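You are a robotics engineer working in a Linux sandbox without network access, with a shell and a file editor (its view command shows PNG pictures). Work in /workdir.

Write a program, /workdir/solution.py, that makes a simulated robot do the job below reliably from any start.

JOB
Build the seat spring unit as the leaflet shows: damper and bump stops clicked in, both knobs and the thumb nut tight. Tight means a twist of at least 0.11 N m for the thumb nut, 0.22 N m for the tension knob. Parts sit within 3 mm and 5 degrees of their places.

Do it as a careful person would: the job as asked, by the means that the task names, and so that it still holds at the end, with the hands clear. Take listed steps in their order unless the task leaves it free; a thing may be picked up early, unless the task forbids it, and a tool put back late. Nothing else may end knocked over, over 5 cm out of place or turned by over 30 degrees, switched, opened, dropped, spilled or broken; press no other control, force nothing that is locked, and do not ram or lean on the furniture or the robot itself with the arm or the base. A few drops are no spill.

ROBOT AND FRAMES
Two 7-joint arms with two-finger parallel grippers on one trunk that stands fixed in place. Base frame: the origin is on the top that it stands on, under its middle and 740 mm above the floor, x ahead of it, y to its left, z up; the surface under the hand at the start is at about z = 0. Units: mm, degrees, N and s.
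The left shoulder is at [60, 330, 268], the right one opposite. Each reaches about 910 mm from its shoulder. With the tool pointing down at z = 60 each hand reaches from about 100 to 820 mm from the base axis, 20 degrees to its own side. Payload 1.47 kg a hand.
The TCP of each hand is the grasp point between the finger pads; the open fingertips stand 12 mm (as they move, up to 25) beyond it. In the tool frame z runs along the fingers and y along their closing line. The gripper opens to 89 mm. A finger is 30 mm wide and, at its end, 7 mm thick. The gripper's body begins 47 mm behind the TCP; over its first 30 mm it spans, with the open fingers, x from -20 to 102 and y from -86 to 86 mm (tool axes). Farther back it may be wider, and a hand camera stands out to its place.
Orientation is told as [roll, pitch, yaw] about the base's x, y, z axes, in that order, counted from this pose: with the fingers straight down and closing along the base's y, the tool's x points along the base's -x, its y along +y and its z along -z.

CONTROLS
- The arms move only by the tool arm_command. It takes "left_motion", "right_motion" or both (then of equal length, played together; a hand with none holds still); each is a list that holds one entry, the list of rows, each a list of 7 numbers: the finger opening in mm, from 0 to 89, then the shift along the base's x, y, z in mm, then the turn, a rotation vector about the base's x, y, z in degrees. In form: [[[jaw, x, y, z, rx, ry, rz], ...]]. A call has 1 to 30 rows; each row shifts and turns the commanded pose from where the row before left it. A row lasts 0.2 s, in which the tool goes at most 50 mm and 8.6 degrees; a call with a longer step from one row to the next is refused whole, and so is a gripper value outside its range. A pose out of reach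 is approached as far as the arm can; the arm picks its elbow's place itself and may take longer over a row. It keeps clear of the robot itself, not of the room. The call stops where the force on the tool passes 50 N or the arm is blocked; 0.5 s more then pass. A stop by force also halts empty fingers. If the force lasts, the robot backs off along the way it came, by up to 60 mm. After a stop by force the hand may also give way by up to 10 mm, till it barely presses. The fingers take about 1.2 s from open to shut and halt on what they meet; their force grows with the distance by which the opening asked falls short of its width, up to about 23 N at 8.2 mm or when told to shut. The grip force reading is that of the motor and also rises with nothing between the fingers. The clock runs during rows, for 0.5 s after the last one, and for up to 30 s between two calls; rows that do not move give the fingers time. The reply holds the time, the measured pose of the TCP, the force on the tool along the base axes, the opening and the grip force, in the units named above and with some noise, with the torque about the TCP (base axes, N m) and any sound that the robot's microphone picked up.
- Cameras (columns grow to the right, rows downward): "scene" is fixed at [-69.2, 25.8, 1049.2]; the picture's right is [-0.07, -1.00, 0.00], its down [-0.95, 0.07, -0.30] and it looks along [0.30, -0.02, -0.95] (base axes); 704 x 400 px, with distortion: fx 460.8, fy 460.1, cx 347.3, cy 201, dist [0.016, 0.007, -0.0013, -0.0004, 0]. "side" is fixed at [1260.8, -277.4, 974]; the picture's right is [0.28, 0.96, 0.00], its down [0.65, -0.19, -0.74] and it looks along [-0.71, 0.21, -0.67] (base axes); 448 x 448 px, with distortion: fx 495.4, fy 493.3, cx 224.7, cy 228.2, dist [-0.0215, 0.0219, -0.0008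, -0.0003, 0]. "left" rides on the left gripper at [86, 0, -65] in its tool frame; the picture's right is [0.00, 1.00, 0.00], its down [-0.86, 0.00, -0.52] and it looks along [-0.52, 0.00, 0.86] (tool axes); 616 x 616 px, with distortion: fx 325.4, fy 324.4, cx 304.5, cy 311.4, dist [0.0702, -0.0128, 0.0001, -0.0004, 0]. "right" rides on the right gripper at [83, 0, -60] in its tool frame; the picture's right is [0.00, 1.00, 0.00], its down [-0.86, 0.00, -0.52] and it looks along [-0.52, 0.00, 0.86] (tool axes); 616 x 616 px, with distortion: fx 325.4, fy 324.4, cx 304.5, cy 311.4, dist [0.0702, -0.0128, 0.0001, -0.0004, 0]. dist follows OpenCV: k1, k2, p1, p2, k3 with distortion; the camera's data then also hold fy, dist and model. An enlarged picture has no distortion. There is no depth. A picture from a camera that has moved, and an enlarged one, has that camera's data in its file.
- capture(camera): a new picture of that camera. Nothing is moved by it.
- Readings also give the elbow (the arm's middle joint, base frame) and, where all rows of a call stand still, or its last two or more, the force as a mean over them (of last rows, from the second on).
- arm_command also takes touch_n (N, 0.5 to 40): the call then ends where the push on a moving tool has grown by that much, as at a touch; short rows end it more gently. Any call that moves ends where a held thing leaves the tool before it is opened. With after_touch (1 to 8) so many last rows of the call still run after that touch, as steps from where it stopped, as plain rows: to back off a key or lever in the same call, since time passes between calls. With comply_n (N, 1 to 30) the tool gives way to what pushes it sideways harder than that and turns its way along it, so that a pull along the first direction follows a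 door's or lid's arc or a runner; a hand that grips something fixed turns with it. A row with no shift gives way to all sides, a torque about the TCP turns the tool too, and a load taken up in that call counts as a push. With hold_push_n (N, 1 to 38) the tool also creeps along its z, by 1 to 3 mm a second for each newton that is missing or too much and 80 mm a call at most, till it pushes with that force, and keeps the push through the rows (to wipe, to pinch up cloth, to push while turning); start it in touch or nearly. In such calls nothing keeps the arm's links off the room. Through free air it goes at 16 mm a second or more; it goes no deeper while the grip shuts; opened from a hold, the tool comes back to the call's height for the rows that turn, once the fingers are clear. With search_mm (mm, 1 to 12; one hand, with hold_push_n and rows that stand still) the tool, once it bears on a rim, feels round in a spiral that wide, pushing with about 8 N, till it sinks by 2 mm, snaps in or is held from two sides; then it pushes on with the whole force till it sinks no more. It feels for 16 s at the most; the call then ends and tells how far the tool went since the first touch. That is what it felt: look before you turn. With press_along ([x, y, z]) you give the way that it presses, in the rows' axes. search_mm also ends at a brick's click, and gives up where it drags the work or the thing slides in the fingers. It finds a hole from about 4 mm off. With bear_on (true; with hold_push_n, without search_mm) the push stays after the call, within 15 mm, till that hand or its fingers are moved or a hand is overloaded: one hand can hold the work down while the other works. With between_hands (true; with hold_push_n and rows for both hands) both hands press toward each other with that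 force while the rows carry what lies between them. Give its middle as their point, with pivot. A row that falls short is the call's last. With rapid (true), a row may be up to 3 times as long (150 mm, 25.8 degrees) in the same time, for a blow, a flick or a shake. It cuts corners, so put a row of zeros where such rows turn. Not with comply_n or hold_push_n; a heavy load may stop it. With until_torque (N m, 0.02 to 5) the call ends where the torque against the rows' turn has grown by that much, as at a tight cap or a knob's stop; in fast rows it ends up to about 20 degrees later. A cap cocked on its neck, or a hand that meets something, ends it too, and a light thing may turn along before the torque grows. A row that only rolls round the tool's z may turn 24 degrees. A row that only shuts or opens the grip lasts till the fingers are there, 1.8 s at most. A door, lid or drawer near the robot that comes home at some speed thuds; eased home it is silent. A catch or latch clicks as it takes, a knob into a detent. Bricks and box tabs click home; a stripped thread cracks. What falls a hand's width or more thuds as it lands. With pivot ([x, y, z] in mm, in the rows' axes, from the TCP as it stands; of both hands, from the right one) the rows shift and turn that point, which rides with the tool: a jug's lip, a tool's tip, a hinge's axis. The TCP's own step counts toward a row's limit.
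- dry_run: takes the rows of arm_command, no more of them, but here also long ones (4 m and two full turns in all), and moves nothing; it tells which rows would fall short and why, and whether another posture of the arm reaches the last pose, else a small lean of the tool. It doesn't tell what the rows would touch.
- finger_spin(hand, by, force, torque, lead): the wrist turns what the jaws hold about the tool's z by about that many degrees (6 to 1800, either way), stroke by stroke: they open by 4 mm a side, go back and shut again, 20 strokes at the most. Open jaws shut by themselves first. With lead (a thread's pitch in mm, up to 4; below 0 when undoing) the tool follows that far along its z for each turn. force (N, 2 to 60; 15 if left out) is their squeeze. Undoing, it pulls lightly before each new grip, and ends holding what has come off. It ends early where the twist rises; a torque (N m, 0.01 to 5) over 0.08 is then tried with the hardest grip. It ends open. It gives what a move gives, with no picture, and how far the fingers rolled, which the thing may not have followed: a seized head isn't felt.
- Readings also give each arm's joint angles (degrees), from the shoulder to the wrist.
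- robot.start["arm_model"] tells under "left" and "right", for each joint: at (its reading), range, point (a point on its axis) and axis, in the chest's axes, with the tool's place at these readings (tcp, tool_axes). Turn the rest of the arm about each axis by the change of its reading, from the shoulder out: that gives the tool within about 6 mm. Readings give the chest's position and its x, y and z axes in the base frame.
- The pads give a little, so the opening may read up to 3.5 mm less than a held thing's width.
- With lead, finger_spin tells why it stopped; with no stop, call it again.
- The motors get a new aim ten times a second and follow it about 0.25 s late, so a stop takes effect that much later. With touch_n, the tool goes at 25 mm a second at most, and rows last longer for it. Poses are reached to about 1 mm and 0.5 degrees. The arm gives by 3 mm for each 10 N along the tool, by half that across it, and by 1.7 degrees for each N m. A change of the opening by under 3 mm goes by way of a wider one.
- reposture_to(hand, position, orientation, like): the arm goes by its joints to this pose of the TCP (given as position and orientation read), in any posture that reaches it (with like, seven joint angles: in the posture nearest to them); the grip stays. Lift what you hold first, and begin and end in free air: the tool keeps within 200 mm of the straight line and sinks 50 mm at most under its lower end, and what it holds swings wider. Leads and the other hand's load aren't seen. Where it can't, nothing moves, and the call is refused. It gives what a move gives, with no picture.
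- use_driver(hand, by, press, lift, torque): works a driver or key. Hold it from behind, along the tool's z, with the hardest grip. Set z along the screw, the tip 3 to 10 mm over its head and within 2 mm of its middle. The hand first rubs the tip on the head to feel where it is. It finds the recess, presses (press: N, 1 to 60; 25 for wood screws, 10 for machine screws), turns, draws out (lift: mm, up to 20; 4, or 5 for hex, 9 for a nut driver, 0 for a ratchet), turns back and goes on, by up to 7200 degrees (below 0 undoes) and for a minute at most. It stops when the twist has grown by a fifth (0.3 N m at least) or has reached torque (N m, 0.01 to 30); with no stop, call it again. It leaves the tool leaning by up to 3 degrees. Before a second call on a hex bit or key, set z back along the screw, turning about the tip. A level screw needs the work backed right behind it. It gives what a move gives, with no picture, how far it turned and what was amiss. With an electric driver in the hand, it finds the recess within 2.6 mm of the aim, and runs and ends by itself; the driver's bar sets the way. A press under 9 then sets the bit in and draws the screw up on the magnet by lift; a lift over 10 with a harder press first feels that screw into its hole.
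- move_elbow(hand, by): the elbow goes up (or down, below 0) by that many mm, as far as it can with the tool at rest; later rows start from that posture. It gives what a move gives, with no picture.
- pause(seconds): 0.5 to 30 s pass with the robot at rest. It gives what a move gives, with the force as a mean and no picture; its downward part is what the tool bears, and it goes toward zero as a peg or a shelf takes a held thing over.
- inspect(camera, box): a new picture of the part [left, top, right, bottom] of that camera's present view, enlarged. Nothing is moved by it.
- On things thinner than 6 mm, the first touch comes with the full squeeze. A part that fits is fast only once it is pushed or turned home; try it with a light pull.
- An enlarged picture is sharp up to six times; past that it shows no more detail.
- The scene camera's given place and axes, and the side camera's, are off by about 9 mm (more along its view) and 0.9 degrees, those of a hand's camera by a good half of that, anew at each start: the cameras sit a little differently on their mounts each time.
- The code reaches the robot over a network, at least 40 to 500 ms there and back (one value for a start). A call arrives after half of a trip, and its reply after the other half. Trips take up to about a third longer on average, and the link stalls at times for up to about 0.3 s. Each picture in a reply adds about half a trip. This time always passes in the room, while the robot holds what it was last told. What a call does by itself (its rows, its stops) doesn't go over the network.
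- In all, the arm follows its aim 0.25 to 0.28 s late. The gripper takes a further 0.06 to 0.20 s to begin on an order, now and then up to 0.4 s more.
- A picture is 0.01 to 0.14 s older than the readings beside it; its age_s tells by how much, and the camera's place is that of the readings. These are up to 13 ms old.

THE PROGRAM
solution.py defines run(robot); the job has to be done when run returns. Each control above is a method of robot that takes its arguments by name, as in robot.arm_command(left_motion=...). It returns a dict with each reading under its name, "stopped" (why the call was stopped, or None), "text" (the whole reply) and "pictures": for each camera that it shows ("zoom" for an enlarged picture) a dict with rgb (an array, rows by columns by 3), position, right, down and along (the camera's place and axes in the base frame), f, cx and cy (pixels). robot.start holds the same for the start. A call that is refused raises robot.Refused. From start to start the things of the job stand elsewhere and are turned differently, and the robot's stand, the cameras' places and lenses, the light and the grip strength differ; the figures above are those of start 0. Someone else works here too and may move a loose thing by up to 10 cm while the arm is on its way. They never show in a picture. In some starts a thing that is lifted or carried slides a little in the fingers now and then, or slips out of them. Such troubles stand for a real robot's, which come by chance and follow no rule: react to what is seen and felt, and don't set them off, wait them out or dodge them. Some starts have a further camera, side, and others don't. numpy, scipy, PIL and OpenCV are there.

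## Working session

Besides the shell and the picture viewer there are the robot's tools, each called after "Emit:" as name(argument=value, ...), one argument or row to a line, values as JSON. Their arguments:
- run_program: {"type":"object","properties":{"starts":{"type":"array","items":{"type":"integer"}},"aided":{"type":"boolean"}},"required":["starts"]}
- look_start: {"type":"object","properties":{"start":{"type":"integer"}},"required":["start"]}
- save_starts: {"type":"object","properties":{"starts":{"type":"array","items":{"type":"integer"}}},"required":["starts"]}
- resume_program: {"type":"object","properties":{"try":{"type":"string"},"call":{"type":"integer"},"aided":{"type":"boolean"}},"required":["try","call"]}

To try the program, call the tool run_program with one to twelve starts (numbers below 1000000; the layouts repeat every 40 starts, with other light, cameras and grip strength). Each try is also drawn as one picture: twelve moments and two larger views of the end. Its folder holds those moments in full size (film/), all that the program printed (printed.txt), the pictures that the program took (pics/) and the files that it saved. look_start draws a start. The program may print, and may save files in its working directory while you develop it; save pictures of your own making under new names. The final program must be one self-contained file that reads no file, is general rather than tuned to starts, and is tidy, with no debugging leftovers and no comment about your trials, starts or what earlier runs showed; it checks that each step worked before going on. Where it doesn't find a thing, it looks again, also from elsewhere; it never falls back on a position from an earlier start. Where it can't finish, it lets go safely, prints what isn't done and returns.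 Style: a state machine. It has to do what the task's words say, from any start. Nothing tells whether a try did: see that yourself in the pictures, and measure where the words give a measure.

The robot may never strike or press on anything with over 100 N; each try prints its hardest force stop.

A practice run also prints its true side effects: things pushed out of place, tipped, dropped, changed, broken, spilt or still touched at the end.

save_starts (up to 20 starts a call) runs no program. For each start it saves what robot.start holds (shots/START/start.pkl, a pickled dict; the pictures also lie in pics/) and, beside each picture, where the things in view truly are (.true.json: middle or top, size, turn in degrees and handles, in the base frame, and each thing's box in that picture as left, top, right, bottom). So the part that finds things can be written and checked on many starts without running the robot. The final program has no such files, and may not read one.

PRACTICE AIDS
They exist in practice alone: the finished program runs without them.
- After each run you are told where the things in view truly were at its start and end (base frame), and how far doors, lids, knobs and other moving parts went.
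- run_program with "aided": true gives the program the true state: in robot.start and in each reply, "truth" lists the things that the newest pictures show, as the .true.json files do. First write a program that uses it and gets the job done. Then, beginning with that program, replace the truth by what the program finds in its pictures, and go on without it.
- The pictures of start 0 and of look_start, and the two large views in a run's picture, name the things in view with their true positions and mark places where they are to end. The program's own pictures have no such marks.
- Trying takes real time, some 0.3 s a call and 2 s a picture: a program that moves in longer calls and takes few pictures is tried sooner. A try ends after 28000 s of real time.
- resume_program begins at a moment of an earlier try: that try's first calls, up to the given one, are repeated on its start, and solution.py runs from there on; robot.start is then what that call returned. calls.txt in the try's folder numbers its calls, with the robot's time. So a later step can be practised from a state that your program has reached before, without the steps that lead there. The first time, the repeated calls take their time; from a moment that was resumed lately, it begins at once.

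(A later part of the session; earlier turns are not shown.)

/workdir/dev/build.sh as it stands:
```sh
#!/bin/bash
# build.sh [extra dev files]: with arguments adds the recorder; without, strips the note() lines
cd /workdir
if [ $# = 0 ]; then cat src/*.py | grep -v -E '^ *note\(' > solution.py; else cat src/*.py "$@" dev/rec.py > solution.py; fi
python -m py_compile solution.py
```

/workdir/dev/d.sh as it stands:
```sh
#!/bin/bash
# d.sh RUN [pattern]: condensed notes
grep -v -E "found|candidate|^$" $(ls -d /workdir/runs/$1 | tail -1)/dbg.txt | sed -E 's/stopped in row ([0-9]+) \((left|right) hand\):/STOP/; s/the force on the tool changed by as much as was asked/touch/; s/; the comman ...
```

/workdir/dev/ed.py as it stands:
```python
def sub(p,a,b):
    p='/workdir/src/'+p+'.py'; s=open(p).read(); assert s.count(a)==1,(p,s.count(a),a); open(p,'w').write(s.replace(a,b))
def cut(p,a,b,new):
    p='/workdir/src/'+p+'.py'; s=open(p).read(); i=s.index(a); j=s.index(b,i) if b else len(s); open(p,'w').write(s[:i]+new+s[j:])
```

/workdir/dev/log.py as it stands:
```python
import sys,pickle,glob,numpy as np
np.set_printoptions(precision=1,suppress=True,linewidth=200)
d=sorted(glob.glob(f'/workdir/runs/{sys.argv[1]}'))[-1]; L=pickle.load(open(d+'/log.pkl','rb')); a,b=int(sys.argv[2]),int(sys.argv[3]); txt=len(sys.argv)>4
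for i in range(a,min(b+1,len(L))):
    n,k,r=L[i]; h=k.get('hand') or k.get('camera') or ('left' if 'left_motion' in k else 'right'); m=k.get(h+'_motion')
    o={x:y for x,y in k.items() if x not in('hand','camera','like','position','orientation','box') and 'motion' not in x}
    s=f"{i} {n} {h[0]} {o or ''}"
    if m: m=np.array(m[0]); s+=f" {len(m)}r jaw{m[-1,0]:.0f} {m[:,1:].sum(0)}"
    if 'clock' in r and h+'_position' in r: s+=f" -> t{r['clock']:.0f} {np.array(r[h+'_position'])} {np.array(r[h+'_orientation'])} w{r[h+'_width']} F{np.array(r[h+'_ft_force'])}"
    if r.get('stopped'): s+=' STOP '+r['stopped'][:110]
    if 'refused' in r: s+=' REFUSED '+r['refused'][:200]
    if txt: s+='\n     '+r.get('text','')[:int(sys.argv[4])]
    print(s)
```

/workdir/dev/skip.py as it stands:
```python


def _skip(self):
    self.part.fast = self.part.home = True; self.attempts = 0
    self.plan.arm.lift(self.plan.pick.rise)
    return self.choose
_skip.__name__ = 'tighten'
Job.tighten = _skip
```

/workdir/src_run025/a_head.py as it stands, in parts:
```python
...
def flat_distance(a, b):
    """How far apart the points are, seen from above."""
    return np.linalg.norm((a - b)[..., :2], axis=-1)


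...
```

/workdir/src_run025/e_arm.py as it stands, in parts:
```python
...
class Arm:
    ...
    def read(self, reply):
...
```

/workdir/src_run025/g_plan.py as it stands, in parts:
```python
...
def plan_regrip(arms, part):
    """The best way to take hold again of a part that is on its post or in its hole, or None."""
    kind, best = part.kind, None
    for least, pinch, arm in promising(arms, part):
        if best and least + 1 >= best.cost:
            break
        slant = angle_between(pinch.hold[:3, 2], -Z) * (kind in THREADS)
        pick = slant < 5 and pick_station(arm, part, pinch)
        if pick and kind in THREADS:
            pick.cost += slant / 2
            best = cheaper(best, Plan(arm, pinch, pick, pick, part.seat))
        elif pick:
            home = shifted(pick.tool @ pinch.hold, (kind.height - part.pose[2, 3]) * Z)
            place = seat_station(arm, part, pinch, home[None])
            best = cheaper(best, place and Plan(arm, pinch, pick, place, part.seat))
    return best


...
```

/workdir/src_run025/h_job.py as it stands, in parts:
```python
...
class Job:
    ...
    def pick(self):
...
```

```bash
cd /workdir; for s in 101 103 107; do echo == $s; bash dev/d.sh 025_start$s 170 | awk '/plan bump stop/{f=1} /plan spring cup/{f=0} f' | grep -v -E "\] base|gripped|seen|missing" ; done; for s in 87 90 92 96 101 102 103 105 107 108 109; do echo $s $(grep -c "rose to the torque" runs/025_start$s/dbg.txt) $(grep -E "pushed|down|searched" runs/025_start$s/dbg.txt | grep -c "True$"); done; grep spin runs/025_start87/dbg.txt | cut -c1-300
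```

```text
== 101
[85 182s] plan bump stop right 48 1.1 lean 0 drop 0 roll 0.0
[98 224s] held [-0.1 0.1 -0.1] [0. -0.3 0.] 0.93 23.6
[102 230s] over [-0.1 0.1 15.3] [-0.2 0.1 -0.2]
[103 232s] down [0. -1.1 -0.2] [-0.9 -0.2 1.5] False True
[106 235s] check [0.4 -0.8 -0.1] 0.84
[106 235s] plan bump stop right -48 11.1 lean 30 drop 0 roll 0.0
[117 273s] held [0.3 0.3 -0.3] [-0.7 1.2 0.4] 0.89 23.9
[122 280s] over [-0. 0.2 14.6] [-0. 0.1 -0.2]
[123 281s] down [0.5 0.5 6.3] [0.7 -2. 0.2] True False
[124 283s] down [0.1 0.6 0.8] [-0.8 -3.9 5.] False False
[125 285s] pushed [0.1 0.5 0.8] [0.8 -2. 1.4] True False
[131 293s] check [-0.6 -0.1 -0.2] 0.85
[131 293s] plan bump stop right -48 0.9 lean 0 drop 0 roll 0.0
[139 308s] down [0.4 -0.2 0.2] [-5.3 -0.6 1.6] False False
[140 309s] pushed [-0.2 -0.5 -1.3] [-10.2 -6. 15.6] False True
[143 313s] check [-0.5 -0.4 -1.] 0.93
== 103
[90 196s] plan bump stop right -48 0.9 lean 0 drop 0 roll 0.0
[100 234s] held [-0.1 0.4 0.4] [0.2 -0.2 0.] 0.97 23.2
[103 238s] over [0.5 -0.1 15.1] [0.2 0.1 0.2]
[104 240s] down [0.8 0.3 6.4] [-0.3 -0.2 0.6] True False
[105 241s] down [0.1 -0.4 -0.3] [-1.6 -1.3 2.] False True
[108 244s] check [0.5 0. -1.7] 0.77
[108 244s] plan bump stop right 48 7.0 lean 16 drop 0 roll 0.0
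[118 277s] TROUBLE carry the part slipped out of the fingers
[122 281s] check [0.5 -0.1 11.3] 0.24
[127 289s] check again [1.1 1. 3.7] 0.11
[133 297s] again [('bump stop', array([497.9, -127.9, 12.]), 90)]
[138 312s] look_over bump stop [498.4 -127.5 12.] 90 -166 0.76
[138 312s] plan bump stop right None 14.9 lean 70 drop 0 roll 0.0
[153 347s] held [-0.3 0.5 0.1] [-0.1 -0.2 0.3] 0.93 24.1
[163 364s] look_over bump stop [301. 191.3 12.] 90 0 0.8
[163 364s] plan bump stop right 48 10.8 lean 38 drop 0 roll 0.0
[178 399s] held [0.4 0.5 -0.2] [-0.1 1.3 0.] 0.92 23.1
[182 405s] over [0.3 -0.3 14.5] [-0. 0.2 -0.]
[183 407s] down [0.5 -0.4 0.7] [-2.2 -1.8 3.] False False
[184 409s] pushed [0.3 -0.4 0.8] [-1.1 -0.8 2.] True False
[190 417s] check [0.5 -0.8 -0.1] 0.85
[190 417s] plan bump stop right 48 1.0 lean 0 drop 0 roll 0.0
[197 430s] down [-0.1 0.1 -0.2] [-0.6 -0.3 2.3] False False
[198 432s] pushed [0.1 -0.4 -1.1] [-5.4 -5.1 16.4] False True
[201 435s] check [0.5 -1.3 -1.1] 0.94
== 107
[88 190s] plan bump stop right -48 0.9 lean 0 drop 0 roll 0.0
[95 204s] TROUBLE pick the fingers did not close on the bump stop as they should
[100 211s] again [('bump stop', array([365.6, -456.3, 12.]), 90)]
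[104 218s] look_over bump stop [367. -454.8 11.4] 90 -55 0.76
[104 218s] plan bump stop right 48 3.6 lean 0 drop 0 roll 0.0
[114 257s] held [-0.3 0.3 -0.3] [-1.1 -0.7 -0.] 0.97 23.6
[119 264s] over [-0.4 1.1 14.7] [0. 0.2 0.2]
[120 266s] down [0.4 1.4 6.7] [0.1 -1.6 -0.3] True False
[121 268s] down [-0. 0.4 -0.1] [-0.9 -5.7 2.8] False True
[124 271s] check [0.5 0.2 0.3] 0.72
[124 271s] plan bump stop right -48 13.1 lean 30 drop 0 roll 0.0
[138 299s] held [0.1 -0. 0.3] [-0.2 0.3 0.1] 0.95 24.1
[142 305s] over [-0.6 0.6 14.7] [-0.1 -0. 0.1]
[143 307s] down [-2.7 0.2 8.7] [-1.4 -0.6 0.5] True False
[144 308s] down [-2.8 0.9 8.5] [-0.7 -0.4 0.9] True False
[145 316s] searched [2.1 0.7 0.3] [-0.4 -0.7 1.8] STOP it sank and bears again, or is held from two sides
[146 317s] down [2.2 0.9 0.2] [-0.5 -0.1 2.8] False False
[147 319s] pushed [2.1 1. 0.4] [0.1 -0.8 1.6] True False
[153 327s] check [0.3 0.8 0.2] 0.86
[153 327s] plan bump stop right -48 0.9 lean 0 drop 0 roll 0.0
[163 346s] down [0.5 0.2 -0.9] [0. -4.9 3.3] False True
[166 350s] check [0.3 0.4 -0.8] 0.74
87 3 3
90 3 3
92 3 4
96 3 3
101 3 3
102 3 3
103 3 3
105 3 3
107 3 3
108 3 4
109 3 4
[324 801s] spin [ 0.5 -0.5 -2.3] ingers rolled: 930.0 | strokes: 6
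[325 865s] spin [ 1.1 -0.6 -5.9] ingers rolled: 900.0 | strokes: 6
[326 903s] spin [ 0.8 -0.6 -7.5] ingers rolled: 309.0 | strokes: 4 | stopped: the twist at the wrist rose to the torque asked for
[352 1006s] spin [11.2  3.3 -7.7] ingers rolled: 1060.0 | strokes: 7
[353 1072s] spin [ 11.3   3.  -12.8] ingers rolled: 890.0 | strokes: 6
[354 1109s] spin [ 10.8   3.3 -14.9] ingers rolled: 207.0 | strokes: 4 | stopped: the twist at the wrist rose to the torque asked for
[409 1264s] spin [ 0.5 -0.4 -3.3] ingers rolled: 930.0 | strokes: 6
[410 1326s] spin [ 0.5 -0.1 -6.5] ingers rolled: 910.0 | strokes: 6
[411 1362s] spin [ 0.3 -0.8 -7.7] ingers rolled: 311.0 | strokes: 4 | stopped: the twist at the wrist rose to the torque asked for
```

```bash
cd /workdir && bash dev/d.sh 025_start87 170 | awk -F'[[ ]' '$2>=326 && $2<=360'; python dev/log.py 025_start87 346 358 0 | cut -c1-200 | grep -v '^ *$'; grep -h "spin" runs/02[0-5]_*/dbg.txt | sed 's/.*spin \[//; s/\].*//' | awk '{d=sqrt($1*$1+$2*$2); if(d>2.5) print}' | head -20
```

```text
[326 903s] spin [0.8 -0.6 -7.5] ingers rolled: 309.0 | strokes: 4 | stopped: the twist at the wrist rose to the torque asked for
[329 906s] check [1.8 -0.8 -2.8] 0.91
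[329 906s] plan tension knob right 100 2.3 lean 8 drop 0 roll 0.0
[332 909s] seen [396.2 233.6 0.] [0.9 -0.5 0.] 0 0.86
[336 917s] gripped 38.6 [0.6 -0.2 0.3]
[340 923s] held [0.3 -0.4 0.7] [-0.1 0.9 -0.1] 0.9 38.6
[341 923s] base support 0.92
[341 923s] base [-0.1 0.1 0.] -0.07
[342 925s] over [0.1 0.5 24.1] [-0.2 0. -0.1]
[343 927s] down [1.1 0.4 9.4] [2.1 1.8 -0.9] False False
[346 930s] check [1.4 0.6 -1.1] 0.91
[346 930s] plan tension knob right 100 7.4 lean 4 drop 0 roll 0.0
[352 1006s] spin [11.2 3.3 -7.7] ingers rolled: 1060.0 | strokes: 7
[353 1072s] spin [11.3 3. -12.8] ingers rolled: 890.0 | strokes: 6
[354 1109s] spin [10.8 3.3 -14.9] ingers rolled: 207.0 | strokes: 4 | stopped: the twist at the wrist rose to the torque asked for
[357 1112s] check [0.3 0.9 -1.3] 0.93
346 inspect r 
347 reposture_to r  -> t933 [688.8 -32.9 176.3] [   0.1    4.1 -165.2] w51.1 F[-1.9  0.5 -0.1]
348 arm_command r  2r jaw51 [0. 0. 0. 0. 0. 0.] -> t934 [688.9 -33.1 176.2] [   0.1    4.  -165.2] w51.1 F[-0.5 -1.1  0.2]
349 arm_command r {'touch_n': 6} 2r jaw51 [  0.   0. -25.   0.   0.   0.] -> t936 [687.7 -33.7 151.2] [   0.1    4.  -165.2] w51.1 F[ 0.1 -0.1 -0.1]
350 arm_command r  3r jaw51 [1. 0. 0. 0. 0. 0.] -> t938 [688.8 -33.2 151.5] [   0.1    4.  -165.2] w51.1 F[-0.2  0.8 -0.2]
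351 arm_command r  3r jaw51 [ 0.  0. -1.  0.  0.  0.] -> t939 [688.5 -33.4 150.1] [   0.1    4.  -165.2] w51.1 F[ 0.5 -0.1  0.2]
352 finger_spin r {'by': 1800, 'torque': 0.35, 'lead': 1.5} -> t1006 [699.6 -30.  143.1] [-1.7 -3.3 33.7] w57.4 F[-0.4 -0.2  0.6]
353 finger_spin r {'by': 1800, 'torque': 0.35, 'lead': 1.5} -> t1072 [699.7 -30.3 138. ] [-2.1 -3.3 43. ] w57.4 F[-0.4  0.1  1.2]
354 finger_spin r {'by': 1800, 'torque': 0.35, 'lead': 1.5} -> t1109 [699.2 -30.  135.9] [   1.8    3.3 -140.6] w57.4 F[ 0.7 -0.8  0.3] STOP the twist at the wrist rose to the torque asked for
355 arm_command r  2r jaw51 [0. 0. 0. 0. 0. 0.] -> t1111 [699.2 -30.  135.9] [   1.8    3.3 -140.6] w50.7 F[0.5 0.9 0.5]
356 arm_command r  2r jaw51 [ 0.   0.  39.9  0.   0.   0. ] -> t1112 [699.2 -30.1 175.7] [   1.8    3.2 -140.5] w50.7 F[ 0.3 -0.9 -1. ]
357 inspect r 
358 arm_command r  2r jaw89 [0. 0. 0. 0. 0. 0.] -> t1115 [699.5 -30.2 175.9] [   1.8    3.3 -140.6] w88.8 F[-0.1  0.6  0.1]
11.2  3.3 -7.7
 11.3   3.  -12.8
 10.8   3.3 -14.9
13.3  0.9 -7.9
 13.5   1.1 -12.7
 12.1  -0.1 -14.2
```

```bash
cd /workdir && export OMP_NUM_THREADS=1 && cat > /tmp/e.py <<'E'
exec(open('dev/ed.py').read())
sub('g_plan','            pick.cost += slant / 2\n','            pick.cost += slant / 2 + flat_distance(pick.tool[:3, 3], part.middle)\n')
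E
python /tmp/e.py; sed -i 's/^DROP_CHANCE = .*/DROP_CHANCE = 0.3/' dev/inject.py; sed -i 's/^CPU_CAP, CLOCK_CAP = .*/CPU_CAP, CLOCK_CAP = 900, 3000/' dev/dbg.py; bash dev/build.sh dev/dbg.py dev/skip.py dev/inject.py
```

```text
(no output)
```

Emit:
run_program(
  starts=[80,81,86,91,94,95,98,111,113,116,118],
  aided=true,
)

```text
start 80: the program ran to its end; ended at 865 s after 464 calls; force stops 0; side effects: none; picture: runs/026_start80/film.png
truly, at the start (base frame, mm): spring unit base middle [302.0, 52.0, 64.0], turned 90.0 degrees; seat bracket middle [134.0, -19.0, 22.0], turned 83.0 degrees; rubber buffer middle [505.0, -249.0, 6.0], turned 134.0 degrees; spring cup middle [200.0, 239.0, 10.0], turned 157.0 degrees; coil spring middle [428.0, 201.0, 36.0], turned 98.0 degrees; guide bush middle [268.0, -121.0, 14.0], turned 3.0 degrees; spring cup middle [489.0, 364.0, 10.0], turned 79.0 degrees; coil spring middle [433.0, 13.0, 36.0], turned -11.0 degrees; guide bush middle [239.0, -263.0, 14.0], turned 116.0 degrees; damper middle [396.0, -355.0, 55.0], turned -90.0 degrees; thumb nut middle [584.0, -281.0, 9.0], turned -35.0 degrees; bump stop middle [330.0, -134.0, 24.0], turned 73.0 degrees; tension knob middle [418.0, -449.0, 12.0], turned -94.0 degrees; bump stop middle [524.0, -290.0, 12.0], turned 25.0 degrees; tension knob middle [269.0, -382.0, 12.0], turned -65.0 degrees; parts rack middle [370.0, -300.0, 9.0], turned -90.0 degrees
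truly, at the end (base frame, mm): spring unit base middle [302.0, 52.0, 64.0], turned 90.0 degrees; seat bracket middle [302.0, 52.0, 101.0], turned 90.0 degrees; rubber buffer middle [302.0, 51.0, 100.0], turned 177.0 degrees; spring cup middle [301.0, 151.0, 22.0], turned -158.0 degrees; coil spring middle [302.0, -49.0, 53.0], turned 137.0 degrees; guide bush middle [302.0, -49.0, 94.0], turned 153.0 degrees; spring cup middle [303.0, -48.0, 22.0], turned 130.0 degrees; coil spring middle [301.0, 150.0, 53.0], turned 109.0 degrees; guide bush middle [301.0, 151.0, 94.0], turned 41.0 degrees; damper middle [302.0, 52.0, 67.0], turned -30.0 degrees; thumb nut middle [302.0, 52.0, 122.0], turned 9.0 degrees; bump stop middle [302.0, 100.0, 27.0], turned 178.0 degrees; tension knob middle [302.0, 152.0, 128.0], turned -59.0 degrees; bump stop middle [302.0, 4.0, 27.0], turned -89.0 degrees; tension knob middle [302.0, -48.0, 128.0], turned 180.0 degrees
carry: dropped on purpose
carry: dropped on purpose
the guide bush is not in its place
carry: dropped on purpose
calls 465 real 1395 cpu 212 MB 303 began 18:22:35

start 81: the program ran to its end; ended at 742 s after 414 calls; force stops 0; side effects: none; picture: runs/026_start81/film.png
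truly, at the start (base frame, mm): spring unit base middle [331.0, -127.0, 64.0], turned 91.0 degrees; seat bracket middle [99.0, -155.0, 15.0], turned 174.0 degrees; rubber buffer middle [511.0, -411.0, 6.0], turned 78.0 degrees; spring cup middle [405.0, 263.0, 10.0], turned -148.0 degrees; coil spring middle [323.0, 117.0, 36.0], turned -154.0 degrees; guide bush middle [360.0, -587.0, 14.0], turned -162.0 degrees; spring cup middle [504.0, 144.0, 10.0], turned -42.0 degrees; coil spring middle [157.0, 74.0, 36.0], turned -12.0 degrees; guide bush middle [247.0, -494.0, 14.0], turned -83.0 degrees; damper middle [392.0, -489.0, 55.0], turned -93.0 degrees; thumb nut middle [268.0, -323.0, 9.0], turned -112.0 degrees; bump stop middle [252.0, -378.0, 24.0], turned -28.0 degrees; tension knob middle [431.0, -256.0, 12.0], turned 126.0 degrees; bump stop middle [452.0, -109.0, 24.0], turned 162.0 degrees; tension knob middle [154.0, -393.0, 12.0], turned 167.0 degrees; leaflet middle [586.0, -142.0, 133.0], turned -91.0 degrees
truly, at the end (base frame, mm): spring unit base middle [331.0, -127.0, 64.0], turned 91.0 degrees; seat bracket middle [331.0, -126.0, 101.0], turned -89.0 degrees; rubber buffer middle [331.0, -127.0, 100.0], turned -148.0 degrees; spring cup middle [333.0, -227.0, 22.0], turned -101.0 degrees; coil spring middle [329.0, -28.0, 53.0], turned -78.0 degrees; guide bush middle [330.0, -26.0, 94.0], turned 48.0 degrees; coil spring middle [333.0, -227.0, 53.0], turned -57.0 degrees; guide bush middle [333.0, -227.0, 94.0], turned -22.0 degrees; damper middle [331.0, -127.0, 67.0], turned -32.0 degrees; thumb nut middle [331.0, -127.0, 122.0], turned 136.0 degrees; bump stop middle [332.0, -175.0, 27.0], turned 166.0 degrees; tension knob middle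 [330.0, -27.0, 128.0], turned 16.0 degrees; bump stop middle [331.0, -79.0, 27.0], turned 57.0 degrees; tension knob middle [332.0, -227.0, 128.0], turned 136.0 degrees
carry: dropped on purpose
the bump stop has not clicked in
carry: dropped on purpose
calls 415 real 1015 cpu 124 MB 301 began 18:23:17

start 86: the program ran to its end; ended at 1774 s after 703 calls; force stops 0; side effects: none; picture: runs/026_start86/film.png
truly, at the start (base frame, mm): spring unit base middle [380.0, 50.0, 64.0], turned -90.0 degrees; seat bracket middle [168.0, 70.0, 23.0], turned 116.0 degrees; rubber buffer middle [245.0, -344.0, 6.0], turned -16.0 degrees; spring cup middle [268.0, 432.0, 10.0], turned 114.0 degrees; coil spring middle [152.0, 246.0, 36.0], turned -66.0 degrees; guide bush middle [89.0, -207.0, 14.0], turned 85.0 degrees; spring cup middle [402.0, 319.0, 10.0], turned 177.0 degrees; coil spring middle [477.0, 327.0, 36.0], turned 132.0 degrees; guide bush middle [265.0, -115.0, 14.0], turned -133.0 degrees; damper middle [495.0, -298.0, 55.0], turned -87.0 degrees; thumb nut middle [191.0, -340.0, 9.0], turned 176.0 degrees; bump stop middle [495.0, 5.0, 24.0], turned 22.0 degrees; tension knob middle [315.0, -308.0, 12.0], turned 114.0 degrees; bump stop middle [419.0, -428.0, 24.0], turned -62.0 degrees; tension knob middle [366.0, -151.0, 12.0], turned -85.0 degrees; parts rack middle [466.0, -244.0, 9.0], turned -87.0 degrees
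truly, at the end (base frame, mm): spring unit base middle [380.0, 50.0, 64.0], turned -90.0 degrees; seat bracket middle [380.0, 50.0, 101.0], turned 90.0 degrees; rubber buffer middle [245.0, -344.0, 6.0], turned -16.0 degrees; spring cup middle [380.0, -51.0, 22.0], turned -12.0 degrees; coil spring middle [380.0, -52.0, 53.0], turned 30.0 degrees; guide bush middle [379.0, 150.0, 94.0], turned 32.0 degrees; spring cup middle [380.0, 150.0, 22.0], turned 123.0 degrees; coil spring middle [380.0, 148.0, 53.0], turned 177.0 degrees; guide bush middle [381.0, -50.0, 94.0], turned -42.0 degrees; damper middle [380.0, 50.0, 67.0], turned -49.0 degrees; thumb nut middle [191.0, -340.0, 9.0], turned 176.0 degrees; bump stop middle [380.0, 98.0, 27.0], turned -52.0 degrees; tension knob middle [315.0, -439.0, 12.0], turned -64.0 degrees; bump stop middle [380.0, 2.0, 27.0], turned 136.0 degrees; tension knob middle [380.0, 150.0, 128.0], turned -105.0 degrees
pick: the part slipped out of the fingers
carry: dropped on purpose
carry: dropped on purpose
carry: dropped on purpose
carry: dropped on purpose
carry: the part slipped out of the fingers
it is not clear how the spring sits in the fingers
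carry: dropped on purpose
the guide bush is not in its place
pick: the part slipped out of the fingers
a tension knob is missing
carry: dropped on purpose
pick: the part slipped out of the fingers
not done: 1 x tension knob
not done: 1 x rubber buffer
not done: 1 x thumb nut
calls 704 real 3162 cpu 915 MB 300 began 18:22:53

start 91: the program ran to its end; ended at 1977 s after 790 calls; force stops 0; side effects: none; picture: runs/026_start91/film.png
truly, at the start (base frame, mm): spring unit base middle [446.0, -191.0, 64.0], turned -45.0 degrees; seat bracket middle [296.0, -374.0, 18.0], turned -81.0 degrees; rubber buffer middle [448.0, -498.0, 6.0], turned -171.0 degrees; spring cup middle [132.0, -172.0, 10.0], turned -62.0 degrees; coil spring middle [231.0, -31.0, 36.0], turned -97.0 degrees; guide bush middle [500.0, -423.0, 14.0], turned 149.0 degrees; spring cup middle [127.0, 122.0, 10.0], turned 58.0 degrees; coil spring middle [535.0, -141.0, 36.0], turned -117.0 degrees; guide bush middle [554.0, -447.0, 14.0], turned 141.0 degrees; damper middle [741.0, -357.0, 55.0], turned -42.0 degrees; thumb nut middle [595.0, -184.0, 9.0], turned -4.0 degrees; bump stop middle [529.0, -375.0, 24.0], turned -49.0 degrees; tension knob middle [692.0, -542.0, 12.0], turned 87.0 degrees; bump stop middle [860.0, -283.0, 24.0], turned 28.0 degrees; tension knob middle [780.0, -493.0, 12.0], turned -158.0 degrees; leaflet middle [682.0, -72.0, 133.0], turned -44.0 degrees
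truly, at the end (base frame, mm): spring unit base middle [445.0, -191.0, 64.0], turned -45.0 degrees; seat bracket middle [446.0, -191.0, 101.0], turned -45.0 degrees; rubber buffer middle [445.0, -190.0, 100.0], turned 83.0 degrees; spring cup middle [375.0, -120.0, 22.0], turned -33.0 degrees; coil spring middle [375.0, -120.0, 53.0], turned 38.0 degrees; guide bush middle [374.0, -120.0, 94.0], turned -44.0 degrees; spring cup middle [516.0, -261.0, 22.0], turned 24.0 degrees; coil spring middle [516.0, -260.0, 53.0], turned -132.0 degrees; guide bush middle [515.0, -261.0, 94.0], turned 52.0 degrees; damper middle [445.0, -191.0, 67.0], turned -180.0 degrees; thumb nut middle [445.0, -191.0, 122.0], turned 41.0 degrees; bump stop middle [411.0, -157.0, 27.0], turned 104.0 degrees; tension knob middle [375.0, -120.0, 128.0], turned 165.0 degrees; bump stop middle [479.0, -225.0, 27.0], turned 44.0 degrees; tension knob middle [516.0, -262.0, 128.0], turned 165.0 degrees
carry: dropped on purpose
carry: dropped on purpose
carry: dropped on purpose
carry: dropped on purpose
carry: dropped on purpose
calls 791 real 3475 cpu 833 MB 345 began 18:22:55

start 94: the program ran to its end; ended at 1294 s after 468 calls; force stops 0; side effects: none; picture: runs/026_start94/film.png
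truly, at the start (base frame, mm): spring unit base middle [330.0, 100.0, 64.0], turned -90.0 degrees; seat bracket middle [134.0, 163.0, 15.0], turned 174.0 degrees; rubber buffer middle [396.0, -189.0, 6.0], turned -142.0 degrees; spring cup middle [436.0, 260.0, 10.0], turned 166.0 degrees; coil spring middle [340.0, 306.0, 36.0], turned -153.0 degrees; guide bush middle [105.0, -67.0, 14.0], turned -118.0 degrees; spring cup middle [238.0, 278.0, 10.0], turned 180.0 degrees; coil spring middle [404.0, 484.0, 36.0], turned 82.0 degrees; guide bush middle [533.0, -175.0, 14.0], turned -159.0 degrees; damper middle [333.0, -251.0, 55.0], turned -89.0 degrees; thumb nut middle [443.0, -352.0, 9.0], turned 35.0 degrees; bump stop middle [416.0, 3.0, 24.0], turned 115.0 degrees; tension knob middle [181.0, -244.0, 12.0], turned 118.0 degrees; bump stop middle [165.0, -170.0, 24.0], turned -160.0 degrees; tension knob middle [412.0, -114.0, 12.0], turned 155.0 degrees; parts rack middle [306.0, -196.0, 9.0], turned -89.0 degrees
truly, at the end (base frame, mm): spring unit base middle [330.0, 100.0, 64.0], turned -90.0 degrees; seat bracket middle [330.0, 99.0, 101.0], turned -90.0 degrees; rubber buffer middle [396.0, -189.0, 6.0], turned -142.0 degrees; spring cup middle [330.0, 1.0, 22.0], turned 133.0 degrees; coil spring middle [331.0, 199.0, 53.0], turned 103.0 degrees; guide bush middle [20.0, 269.0, 14.0], turned 116.0 degrees; spring cup middle [331.0, 200.0, 22.0], turned 37.0 degrees; coil spring middle [329.0, 1.0, 53.0], turned 59.0 degrees; guide bush middle [330.0, 0.0, 94.0], turned -51.0 degrees; damper middle [330.0, 100.0, 67.0], turned 1.0 degrees; thumb nut middle [443.0, -352.0, 9.0], turned 35.0 degrees; bump stop middle [330.0, 148.0, 27.0], turned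 -169.0 degrees; tension knob middle [181.0, -244.0, 12.0], turned 118.0 degrees; bump stop middle [330.0, 52.0, 27.0], turned 96.0 degrees; tension knob middle [412.0, -114.0, 12.0], turned 155.0 degrees
carry: dropped on purpose
carry: dropped on purpose
no way to take the guide bush
no way to take the guide bush
no way to take the guide bush
no way to take the guide bush
no way to take the guide bush
no way to take the guide bush
not done: 1 x guide bush
not done: 2 x tension knob
not done: 1 x rubber buffer
not done: 1 x thumb nut
calls 469 real 2612 cpu 708 MB 307 began 18:22:33

start 95: the program ran to its end; ended at 899 s after 485 calls; force stops 0; side effects: none; picture: runs/026_start95/film.png
truly, at the start (base frame, mm): spring unit base middle [330.0, 0.0, 64.0], turned -90.0 degrees; seat bracket middle [265.0, 206.0, 12.0], turned -173.0 degrees; rubber buffer middle [104.0, -131.0, 6.0], turned 41.0 degrees; spring cup middle [70.0, 106.0, 10.0], turned -145.0 degrees; coil spring middle [440.0, 148.0, 36.0], turned -106.0 degrees; guide bush middle [438.0, -186.0, 14.0], turned -133.0 degrees; spring cup middle [392.0, 313.0, 10.0], turned -152.0 degrees; coil spring middle [261.0, 402.0, 36.0], turned 57.0 degrees; guide bush middle [267.0, -269.0, 14.0], turned -77.0 degrees; damper middle [384.0, -389.0, 55.0], turned -103.0 degrees; thumb nut middle [240.0, -146.0, 9.0], turned 0.0 degrees; bump stop middle [491.0, -347.0, 24.0], turned -93.0 degrees; tension knob middle [79.0, -65.0, 12.0], turned 43.0 degrees; bump stop middle [361.0, -178.0, 24.0], turned -38.0 degrees; tension knob middle [446.0, -86.0, 12.0], turned -80.0 degrees; parts rack middle [371.0, -329.0, 9.0], turned -103.0 degrees
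truly, at the end (base frame, mm): spring unit base middle [330.0, 0.0, 64.0], turned -90.0 degrees; seat bracket middle [330.0, -1.0, 101.0], turned -90.0 degrees; rubber buffer middle [330.0, -1.0, 100.0], turned 51.0 degrees; spring cup middle [329.0, -99.0, 22.0], turned 141.0 degrees; coil spring middle [330.0, 102.0, 53.0], turned -106.0 degrees; guide bush middle [330.0, -100.0, 94.0], turned 2.0 degrees; spring cup middle [330.0, 101.0, 22.0], turned -107.0 degrees; coil spring middle [329.0, -99.0, 53.0], turned -33.0 degrees; guide bush middle [330.0, 99.0, 94.0], turned 43.0 degrees; damper middle [330.0, 0.0, 67.0], turned -43.0 degrees; thumb nut middle [330.0, 0.0, 122.0], turned 89.0 degrees; bump stop middle [330.0, 48.0, 27.0], turned 102.0 degrees; tension knob middle [330.0, -100.0, 128.0], turned 0.0 degrees; bump stop middle [330.0, -48.0, 27.0], turned 174.0 degrees; tension knob middle [330.0, 100.0, 128.0], turned -117.0 degrees
pick: the fingers did not close on the bump stop as they should
carry: dropped on purpose
carry: dropped on purpose
carry: dropped on purpose
carry: dropped on purpose
calls 486 real 1238 cpu 161 MB 303 began 18:22:54

start 98: the program ran to its end; ended at 991 s after 465 calls; force stops 0; side effects: none; picture: runs/026_start98/film.png
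truly, at the start (base frame, mm): spring unit base middle [454.0, -137.0, 64.0], turned -34.0 degrees; seat bracket middle [344.0, -415.0, 21.0], turned -158.0 degrees; rubber buffer middle [837.0, -322.0, 6.0], turned -27.0 degrees; spring cup middle [175.0, 102.0, 10.0], turned -100.0 degrees; coil spring middle [235.0, -8.0, 36.0], turned 106.0 degrees; guide bush middle [377.0, -221.0, 14.0], turned -169.0 degrees; spring cup middle [435.0, 139.0, 10.0], turned -37.0 degrees; coil spring middle [172.0, -83.0, 36.0], turned -8.0 degrees; guide bush middle [774.0, -509.0, 14.0], turned 122.0 degrees; damper middle [744.0, -416.0, 55.0], turned -43.0 degrees; thumb nut middle [834.0, -441.0, 9.0], turned -120.0 degrees; bump stop middle [507.0, -346.0, 24.0], turned 144.0 degrees; tension knob middle [535.0, -496.0, 12.0], turned 66.0 degrees; bump stop middle [618.0, -499.0, 24.0], turned 80.0 degrees; tension knob middle [428.0, -563.0, 12.0], turned -146.0 degrees; bracket rest middle [360.0, -316.0, 6.0], turned -56.0 degrees
truly, at the end (base frame, mm): spring unit base middle [454.0, -137.0, 64.0], turned -34.0 degrees; seat bracket middle [455.0, -137.0, 101.0], turned -34.0 degrees; rubber buffer middle [454.0, -137.0, 100.0], turned -135.0 degrees; spring cup middle [537.0, -193.0, 22.0], turned 111.0 degrees; coil spring middle [372.0, -81.0, 53.0], turned -108.0 degrees; guide bush middle [371.0, -81.0, 94.0], turned -53.0 degrees; spring cup middle [371.0, -81.0, 22.0], turned 73.0 degrees; coil spring middle [537.0, -194.0, 53.0], turned -102.0 degrees; guide bush middle [507.0, -78.0, 14.0], turned -107.0 degrees; damper middle [454.0, -137.0, 67.0], turned -1.0 degrees; thumb nut middle [454.0, -137.0, 122.0], turned -152.0 degrees; bump stop middle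 [414.0, -110.0, 27.0], turned -145.0 degrees; tension knob middle [537.0, -193.0, 128.0], turned 176.0 degrees; bump stop middle [494.0, -164.0, 27.0], turned 8.0 degrees; tension knob middle [371.0, -81.0, 128.0], turned -64.0 degrees
carry: dropped on purpose
pick: the fingers did not close on the spring cup as they should
carry: dropped on purpose
carry: the part slipped out of the fingers
calls 466 real 1558 cpu 272 MB 301 began 18:23:16

start 111: the program ran to its end; ended at 1962 s after 830 calls; force stops 0; side effects: unit damper was dropped, not set down; unit spring was dropped, not set down; picture: runs/026_start111/film.png
truly, at the start (base frame, mm): spring unit base middle [380.0, -50.0, 64.0], turned -90.0 degrees; seat bracket middle [171.0, -47.0, 14.0], turned 43.0 degrees; rubber buffer middle [288.0, -427.0, 6.0], turned 31.0 degrees; spring cup middle [354.0, 181.0, 10.0], turned 129.0 degrees; coil spring middle [586.0, 272.0, 36.0], turned -10.0 degrees; guide bush middle [490.0, -488.0, 14.0], turned -164.0 degrees; spring cup middle [303.0, 328.0, 10.0], turned 134.0 degrees; coil spring middle [475.0, 78.0, 36.0], turned 105.0 degrees; guide bush middle [474.0, -154.0, 14.0], turned -6.0 degrees; damper middle [444.0, -386.0, 55.0], turned -87.0 degrees; thumb nut middle [254.0, -371.0, 9.0], turned 147.0 degrees; bump stop middle [310.0, -348.0, 24.0], turned 134.0 degrees; tension knob middle [166.0, -213.0, 12.0], turned 97.0 degrees; bump stop middle [541.0, -306.0, 24.0], turned 60.0 degrees; tension knob middle [285.0, -223.0, 12.0], turned 177.0 degrees; leaflet middle [627.0, -44.0, 133.0], turned -94.0 degrees
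truly, at the end (base frame, mm): spring unit base middle [380.0, -50.0, 64.0], turned -90.0 degrees; seat bracket middle [380.0, -50.0, 101.0], turned -90.0 degrees; rubber buffer middle [380.0, -50.0, 100.0], turned -90.0 degrees; spring cup middle [379.0, 50.0, 22.0], turned -165.0 degrees; coil spring middle [380.0, 50.0, 53.0], turned 35.0 degrees; guide bush middle [380.0, 49.0, 94.0], turned 76.0 degrees; spring cup middle [380.0, -150.0, 22.0], turned -20.0 degrees; coil spring middle [381.0, -150.0, 53.0], turned 75.0 degrees; guide bush middle [380.0, -150.0, 94.0], turned -54.0 degrees; damper middle [380.0, -50.0, 67.0], turned 147.0 degrees; thumb nut middle [380.0, -50.0, 122.0], turned 65.0 degrees; bump stop middle [380.0, -2.0, 27.0], turned 58.0 degrees; tension knob middle [380.0, -150.0, 128.0], turned -60.0 degrees; bump stop middle [380.0, -98.0, 27.0], turned -24.0 degrees; tension knob middle [380.0, 50.0, 128.0], turned 180.0 degrees
carry: dropped on purpose
pick: the fingers did not close on the bump stop as they should
carry: dropped on purpose
no way to take the bump stop
line_up: the part slipped out of the fingers
the bump stop is not in its place
no way to take the bump stop
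carry: dropped on purpose
carry: dropped on purpose
carry: dropped on purpose
it is not clear how the spring sits in the fingers
carry: dropped on purpose
carry: dropped on purpose
carry: dropped on purpose
calls 831 real 3548 cpu 848 MB 308 began 18:22:35

start 113: the program ran to its end; ended at 1275 s after 580 calls; force stops 0; side effects: none; picture: runs/026_start113/film.png
truly, at the start (base frame, mm): spring unit base middle [412.0, -26.0, 64.0], turned 108.0 degrees; seat bracket middle [169.0, 26.0, 19.0], turned -71.0 degrees; rubber buffer middle [624.0, -378.0, 6.0], turned 61.0 degrees; spring cup middle [166.0, 230.0, 10.0], turned -36.0 degrees; coil spring middle [402.0, 226.0, 36.0], turned -91.0 degrees; guide bush middle [330.0, -300.0, 14.0], turned 178.0 degrees; spring cup middle [532.0, 211.0, 10.0], turned 80.0 degrees; coil spring middle [374.0, 356.0, 36.0], turned 18.0 degrees; guide bush middle [375.0, -464.0, 14.0], turned -7.0 degrees; damper middle [449.0, -394.0, 55.0], turned -94.0 degrees; thumb nut middle [251.0, -238.0, 9.0], turned 126.0 degrees; bump stop middle [73.0, -217.0, 24.0], turned 9.0 degrees; tension knob middle [369.0, -534.0, 12.0], turned -2.0 degrees; bump stop middle [321.0, -347.0, 24.0], turned 147.0 degrees; tension knob middle [175.0, -233.0, 12.0], turned 12.0 degrees; leaflet middle [625.0, -59.0, 133.0], turned -89.0 degrees
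truly, at the end (base frame, mm): spring unit base middle [412.0, -26.0, 64.0], turned 108.0 degrees; seat bracket middle [411.0, -26.0, 101.0], turned 108.0 degrees; rubber buffer middle [412.0, -26.0, 100.0], turned -41.0 degrees; spring cup middle [443.0, -121.0, 22.0], turned -163.0 degrees; coil spring middle [380.0, 67.0, 53.0], turned -13.0 degrees; guide bush middle [443.0, -121.0, 94.0], turned 107.0 degrees; spring cup middle [380.0, 68.0, 22.0], turned -78.0 degrees; coil spring middle [444.0, -122.0, 53.0], turned 65.0 degrees; guide bush middle [381.0, 69.0, 94.0], turned -124.0 degrees; damper middle [412.0, -26.0, 67.0], turned -22.0 degrees; thumb nut middle [412.0, -26.0, 122.0], turned 69.0 degrees; bump stop middle [396.0, 19.0, 27.0], turned 132.0 degrees; tension knob middle [380.0, 69.0, 128.0], turned -102.0 degrees; bump stop middle [427.0, -72.0, 27.0], turned -10.0 degrees; tension knob middle [443.0, -121.0, 128.0], turned -42.0 degrees
carry: dropped on purpose
carry: dropped on purpose
the bump stop has not clicked in
no way to take the bump stop
carry: dropped on purpose
it is not clear how the bracket sits in the fingers
carry: dropped on purpose
calls 581 real 2428 cpu 557 MB 327 began 18:22:54

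start 116: the program ran to its end; ended at 1256 s after 566 calls; force stops 0; side effects: none; picture: runs/026_start116/film.png
truly, at the start (base frame, mm): spring unit base middle [380.0, 50.0, 64.0], turned -90.0 degrees; seat bracket middle [197.0, 189.0, 12.0], turned -103.0 degrees; rubber buffer middle [284.0, -184.0, 6.0], turned -158.0 degrees; spring cup middle [365.0, 336.0, 10.0], turned 103.0 degrees; coil spring middle [472.0, 392.0, 36.0], turned -11.0 degrees; guide bush middle [291.0, -88.0, 14.0], turned -130.0 degrees; spring cup middle [435.0, 258.0, 10.0], turned 77.0 degrees; coil spring middle [351.0, 455.0, 36.0], turned 30.0 degrees; guide bush middle [55.0, -151.0, 14.0], turned 167.0 degrees; damper middle [468.0, -262.0, 55.0], turned -76.0 degrees; thumb nut middle [199.0, -206.0, 9.0], turned 148.0 degrees; bump stop middle [389.0, -396.0, 24.0], turned -21.0 degrees; tension knob middle [480.0, 106.0, 12.0], turned 37.0 degrees; bump stop middle [300.0, 36.0, 24.0], turned 178.0 degrees; tension knob middle [105.0, 1.0, 12.0], turned -50.0 degrees; parts rack middle [430.0, -215.0, 9.0], turned -76.0 degrees
truly, at the end (base frame, mm): spring unit base middle [380.0, 50.0, 64.0], turned -90.0 degrees; seat bracket middle [380.0, 50.0, 101.0], turned -90.0 degrees; rubber buffer middle [380.0, 50.0, 100.0], turned -46.0 degrees; spring cup middle [381.0, 150.0, 22.0], turned 152.0 degrees; coil spring middle [382.0, 151.0, 53.0], turned 16.0 degrees; guide bush middle [380.0, 149.0, 94.0], turned -4.0 degrees; spring cup middle [380.0, -50.0, 22.0], turned 68.0 degrees; coil spring middle [380.0, -49.0, 53.0], turned 45.0 degrees; guide bush middle [380.0, -50.0, 94.0], turned 32.0 degrees; damper middle [380.0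, 50.0, 67.0], turned -14.0 degrees; thumb nut middle [382.0, 51.0, 125.0], turned 61.0 degrees; bump stop middle [380.0, 98.0, 27.0], turned 174.0 degrees; tension knob middle [380.0, 150.0, 128.0], turned 15.0 degrees; bump stop middle [380.0, 2.0, 27.0], turned -62.0 degrees; tension knob middle [380.0, -50.0, 128.0], turned -120.0 degrees
carry: dropped on purpose
carry: dropped on purpose
the spring cup is not in its place
carry: dropped on purpose
carry: the part slipped out of the fingers
carry: dropped on purpose
carry: dropped on purpose
calls 567 real 2012 cpu 358 MB 303 began 18:23:15

start 118: the program ran to its end; ended at 1526 s after 751 calls; force stops 0; side effects: none; picture: runs/026_start118/film.png
truly, at the start (base frame, mm): spring unit base middle [350.0, -67.0, 64.0], turned 89.0 degrees; seat bracket middle [194.0, 72.0, 19.0], turned -75.0 degrees; rubber buffer middle [217.0, -504.0, 6.0], turned -83.0 degrees; spring cup middle [397.0, 278.0, 10.0], turned 101.0 degrees; coil spring middle [469.0, 113.0, 36.0], turned 122.0 degrees; guide bush middle [451.0, 11.0, 14.0], turned 45.0 degrees; spring cup middle [383.0, 399.0, 10.0], turned -48.0 degrees; coil spring middle [328.0, 167.0, 36.0], turned 110.0 degrees; guide bush middle [610.0, -369.0, 14.0], turned 78.0 degrees; damper middle [438.0, -392.0, 55.0], turned -101.0 degrees; thumb nut middle [463.0, -92.0, 9.0], turned -87.0 degrees; bump stop middle [309.0, -332.0, 24.0], turned 127.0 degrees; tension knob middle [166.0, -184.0, 12.0], turned -127.0 degrees; bump stop middle [187.0, -406.0, 24.0], turned -34.0 degrees; tension knob middle [221.0, -302.0, 12.0], turned 11.0 degrees; leaflet middle [636.0, -50.0, 133.0], turned -89.0 degrees
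truly, at the end (base frame, mm): spring unit base middle [350.0, -67.0, 64.0], turned 89.0 degrees; seat bracket middle [349.0, -68.0, 101.0], turned -88.0 degrees; rubber buffer middle [217.0, -504.0, 6.0], turned -83.0 degrees; spring cup middle [348.0, -167.0, 22.0], turned 94.0 degrees; coil spring middle [353.0, 34.0, 53.0], turned -179.0 degrees; guide bush middle [348.0, -167.0, 108.0], turned -35.0 degrees; spring cup middle [352.0, 33.0, 22.0], turned -20.0 degrees; coil spring middle [349.0, -166.0, 53.0], turned -176.0 degrees; guide bush middle [610.0, -369.0, 14.0], turned 78.0 degrees; damper middle [350.0, -67.0, 67.0], turned -57.0 degrees; thumb nut middle [463.0, -92.0, 9.0], turned -87.0 degrees; bump stop middle [348.0, -115.0, 27.0], turned 141.0 degrees; tension knob middle [166.0, -184.0, 12.0], turned -127.0 degrees; bump stop middle [351.0, -19.0, 27.0], turned 165.0 degrees; tension knob middle [221.0, -302.0, 12.0], turned 11.0 degrees
carry: dropped on purpose
not done: 2 x guide bush
not done: 2 x tension knob
not done: 1 x rubber buffer
not done: 1 x thumb nut
calls 752 real 2527 cpu 180 MB 309 began 18:22:36
```

```bash
cd /workdir
bash dev/d.sh 026_start98 170 | awk '/plan guide bush/{f=1} /plan tension knob/{f=0} f' | grep -v -E "\] base|gripped|missing"; echo =====118;  bash dev/d.sh 026_start118 170 | awk '/plan bracket/{f=1} f' | grep -v -E "\] base|missing" | head -60
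```

```text
[268 546s] plan guide bush left 100 2.4 lean 0 drop 0 roll 0.0
[275 564s] seen [377.2 -220.6 0.] [0.4 0.4 0.] 0 0.91
[285 581s] held [-0. 0.1 0.7] [0.1 -0.1 -0.] 0.96 30.0
[289 585s] over [1.2 0.4 52.2] [0.2 -0.1 -0.2]
[290 588s] down [-0.6 -0.1 -0.7] [-4. 0.6 3.7] False False
[293 591s] check [0.2 -0. 0.3] 0.91
[293 591s] plan guide bush right -100 4.2 lean 16 drop 0 roll 0.0
[299 606s] seen [774. -509.5 0.] [-0.4 0.5 0.] 0 0.95
[307 622s] INJECTED DROP guide bush [680.1 -326. 152.7] 0.34
[307 622s] TROUBLE carry dropped on purpose
[315 635s] again [('guide bush', array([695. , -356. , 31.9]), 68)]
[320 646s] look_over guide bush [703.1 -372.7 31.9] 68 -101 0.66
[320 646s] plan guide bush right -100 3.8 lean 4 drop 0 roll 0.0
[325 686s] seen [705.1 -358.7 26.7] [-0.4 1.3 0.] 68 0.61
[331 698s] look_over guide bush [702.2 -372.6 31.9] 68 -101 0.67
[331 698s] plan guide bush right -100 3.7 lean 4 drop 0 roll 0.0
[336 738s] seen [705. -358.5 26.7] [0.2 1.4 0.] 68 0.61
[345 756s] TROUBLE carry the part slipped out of the fingers
[349 760s] check [-1.4 -2.9 32.2] 0.32
[355 771s] check again [-3.2 -1.6 1.9] 0.51
=====118
[257 521s] plan bracket left 0 6.8 lean 0 drop 0 roll 0.0
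[260 529s] seen [197.4 73.4 7.5] [-0. 0.2 0.5] 18 0.9
[264 536s] gripped 17.9 [0. 0.7 -0.3]
[269 541s] held [-4.6 0.3 0.8] [-1.3 -3.3 -4.7] 0.86 17.9
[272 548s] over [-0.2 0.1 39.1] [0.1 0.2 0.2]
[273 551s] down [0.3 0.6 14.7] [0.2 -2. -2.4] True False
[274 553s] down [-0.4 0.7 14.5] [0.8 -2.8 -1.9] True False
[275 564s] searched [0.3 -0.8 1.2] [0.7 0.3 -3.9] STOP it sank and bears again, or is held from two sides
[276 566s] down [0.5 -1.1 1.1] [-0.8 3.1 0.9] False False
[279 569s] check [-0.2 -1.1 0.1] 0.9
[279 569s] plan guide bush left -100 2.0 lean 0 drop 0 roll 0.0
[284 575s] seen [451.4 10.9 0.] [-0.3 -0.1 0.] 0 0.91
[288 582s] gripped 29.7 [0.3 -0.6 0.7]
[292 587s] held [-0.1 0. -0.] [-0.5 -0.2 0.] 0.94 29.7
[296 591s] over [0.5 -0.6 54.] [-0.1 -0.2 -0.]
[297 594s] down [0.3 -0.7 13.8] [0.8 0.9 0.2] True False
[298 596s] down [0.3 -0.6 13.8] [0.4 -0.6 0.5] True False
[299 602s] searched [-0.1 0.4 13.6] [-0.3 -0.1 0.3] STOP it sank and bears again, or is held from two sides
[300 604s] down [-0. 0.4 13.6] [1. 0. 0.7] True False
[303 606s] check [0.3 -0.1 14.7] 0.88
[303 606s] plan guide bush left -100 2.0 lean 0 drop 0 roll 0.0
[309 616s] gripped 29.6 [0.2 -0.3 0.9]
[310 618s] down [0.2 -0.9 14.5] [-0.8 -0.2 -0.2] True False
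[311 635s] searched [-0.9 -0.4 14.2] [3.1 3.5 10.] None False
[312 636s] down [-0.8 -0.3 14.2] [1. 0.4 0.1] True False
[315 639s] check [0.6 -0.6 13.8] 0.8
[315 639s] plan guide bush left -100 2.0 lean 0 drop 0 roll 0.0
[319 647s] gripped 28.8 [0. 0.2 0.5]
[320 649s] down [-0.2 -0.1 13.8] [0. 0.2 -0.5] True False
[321 655s] searched [-0.2 0.5 13.9] [-0.3 0.3 1.1] STOP it sank and bears again, or is held from two sides
[322 656s] down [-0.1 0.3 13.9] [-0.5 -0.5 0.5] True False
[325 659s] check [0.3 -0.3 14.8] 0.88
[325 659s] plan guide bush left -100 2.0 lean 0 drop 0 roll 0.0
[331 669s] gripped 28.9 [0.6 0.2 1.1]
[332 671s] down [0.2 -0.9 14.6] [-0.4 -0.9 0.7] True False
[333 678s] searched [-0.5 -0.4 14.6] [-0.7 -0.6 0.6] STOP it sank and bears again, or is held from two sides
[334 679s] down [-0.5 -0.4 14.6] [-0.1 -0.6 0.3] True False
[337 682s] check [0.3 -0.5 14.4] 0.86
[337 682s] plan guide bush left -100 2.0 lean 0 drop 0 roll 0.0
[342 691s] gripped 28.9 [-0.5 0.2 0.1]
[343 693s] down [0.4 -0.6 14.4] [-0.1 -0.3 0.7] True False
[344 699s] searched [0.2 0.1 14.5] [-0.7 -0.3 1.1] STOP it sank and bears again, or is held from two sides
[345 701s] down [0.2 0.1 14.5] [0.5 -0.7 1.4] True False
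[348 704s] check [0.2 -0.2 14.4] 0.87
[348 704s] plan guide bush left -100 2.0 lean 0 drop 0 roll 0.0
[353 713s] gripped 29.0 [1. -1.6 0.3]
[354 714s] down [-0.2 0. 14.4] [1.6 -2.7 -0.1] True False
[355 732s] searched [-0.9 -0.1 14.2] [11. 0.5 6.4] None False
[356 733s] down [-0.7 -0.1 14.2] [0.5 -1.2 1.1] True False
[359 736s] check [0.1 -0.4 14.2] 0.8
[359 736s] plan guide bush left -100 2.0 lean 0 drop 0 roll 0.0
[364 746s] gripped 28.9 [-1.4 -0.7 -0.5]
[365 747s] down [0.6 0. 14.2] [0.2 0.3 0.6] True False
[366 753s] searched [-0.2 0.2 14.2] [-0.2 0.1 0.5] STOP it sank and bears again, or is held from two sides
[367 754s] down [0.5 -0.5 14.1] [0.7 0.2 0.6] True False
[370 757s] check [0.4 -0.3 14.7] 0.92
[370 757s] plan guide bush left -100 2.0 lean 0 drop 0 roll 0.0
[376 768s] gripped 28.8 [0.2 -0.5 0.5]
[377 769s] down [-0. -0.9 14.7] [-0.4 1.2 0.] True False
[378 775s] searched [-0.2 -0.1 14.9] [0.2 0.8 0.1] STOP it sank and bears again, or is held from two sides
```

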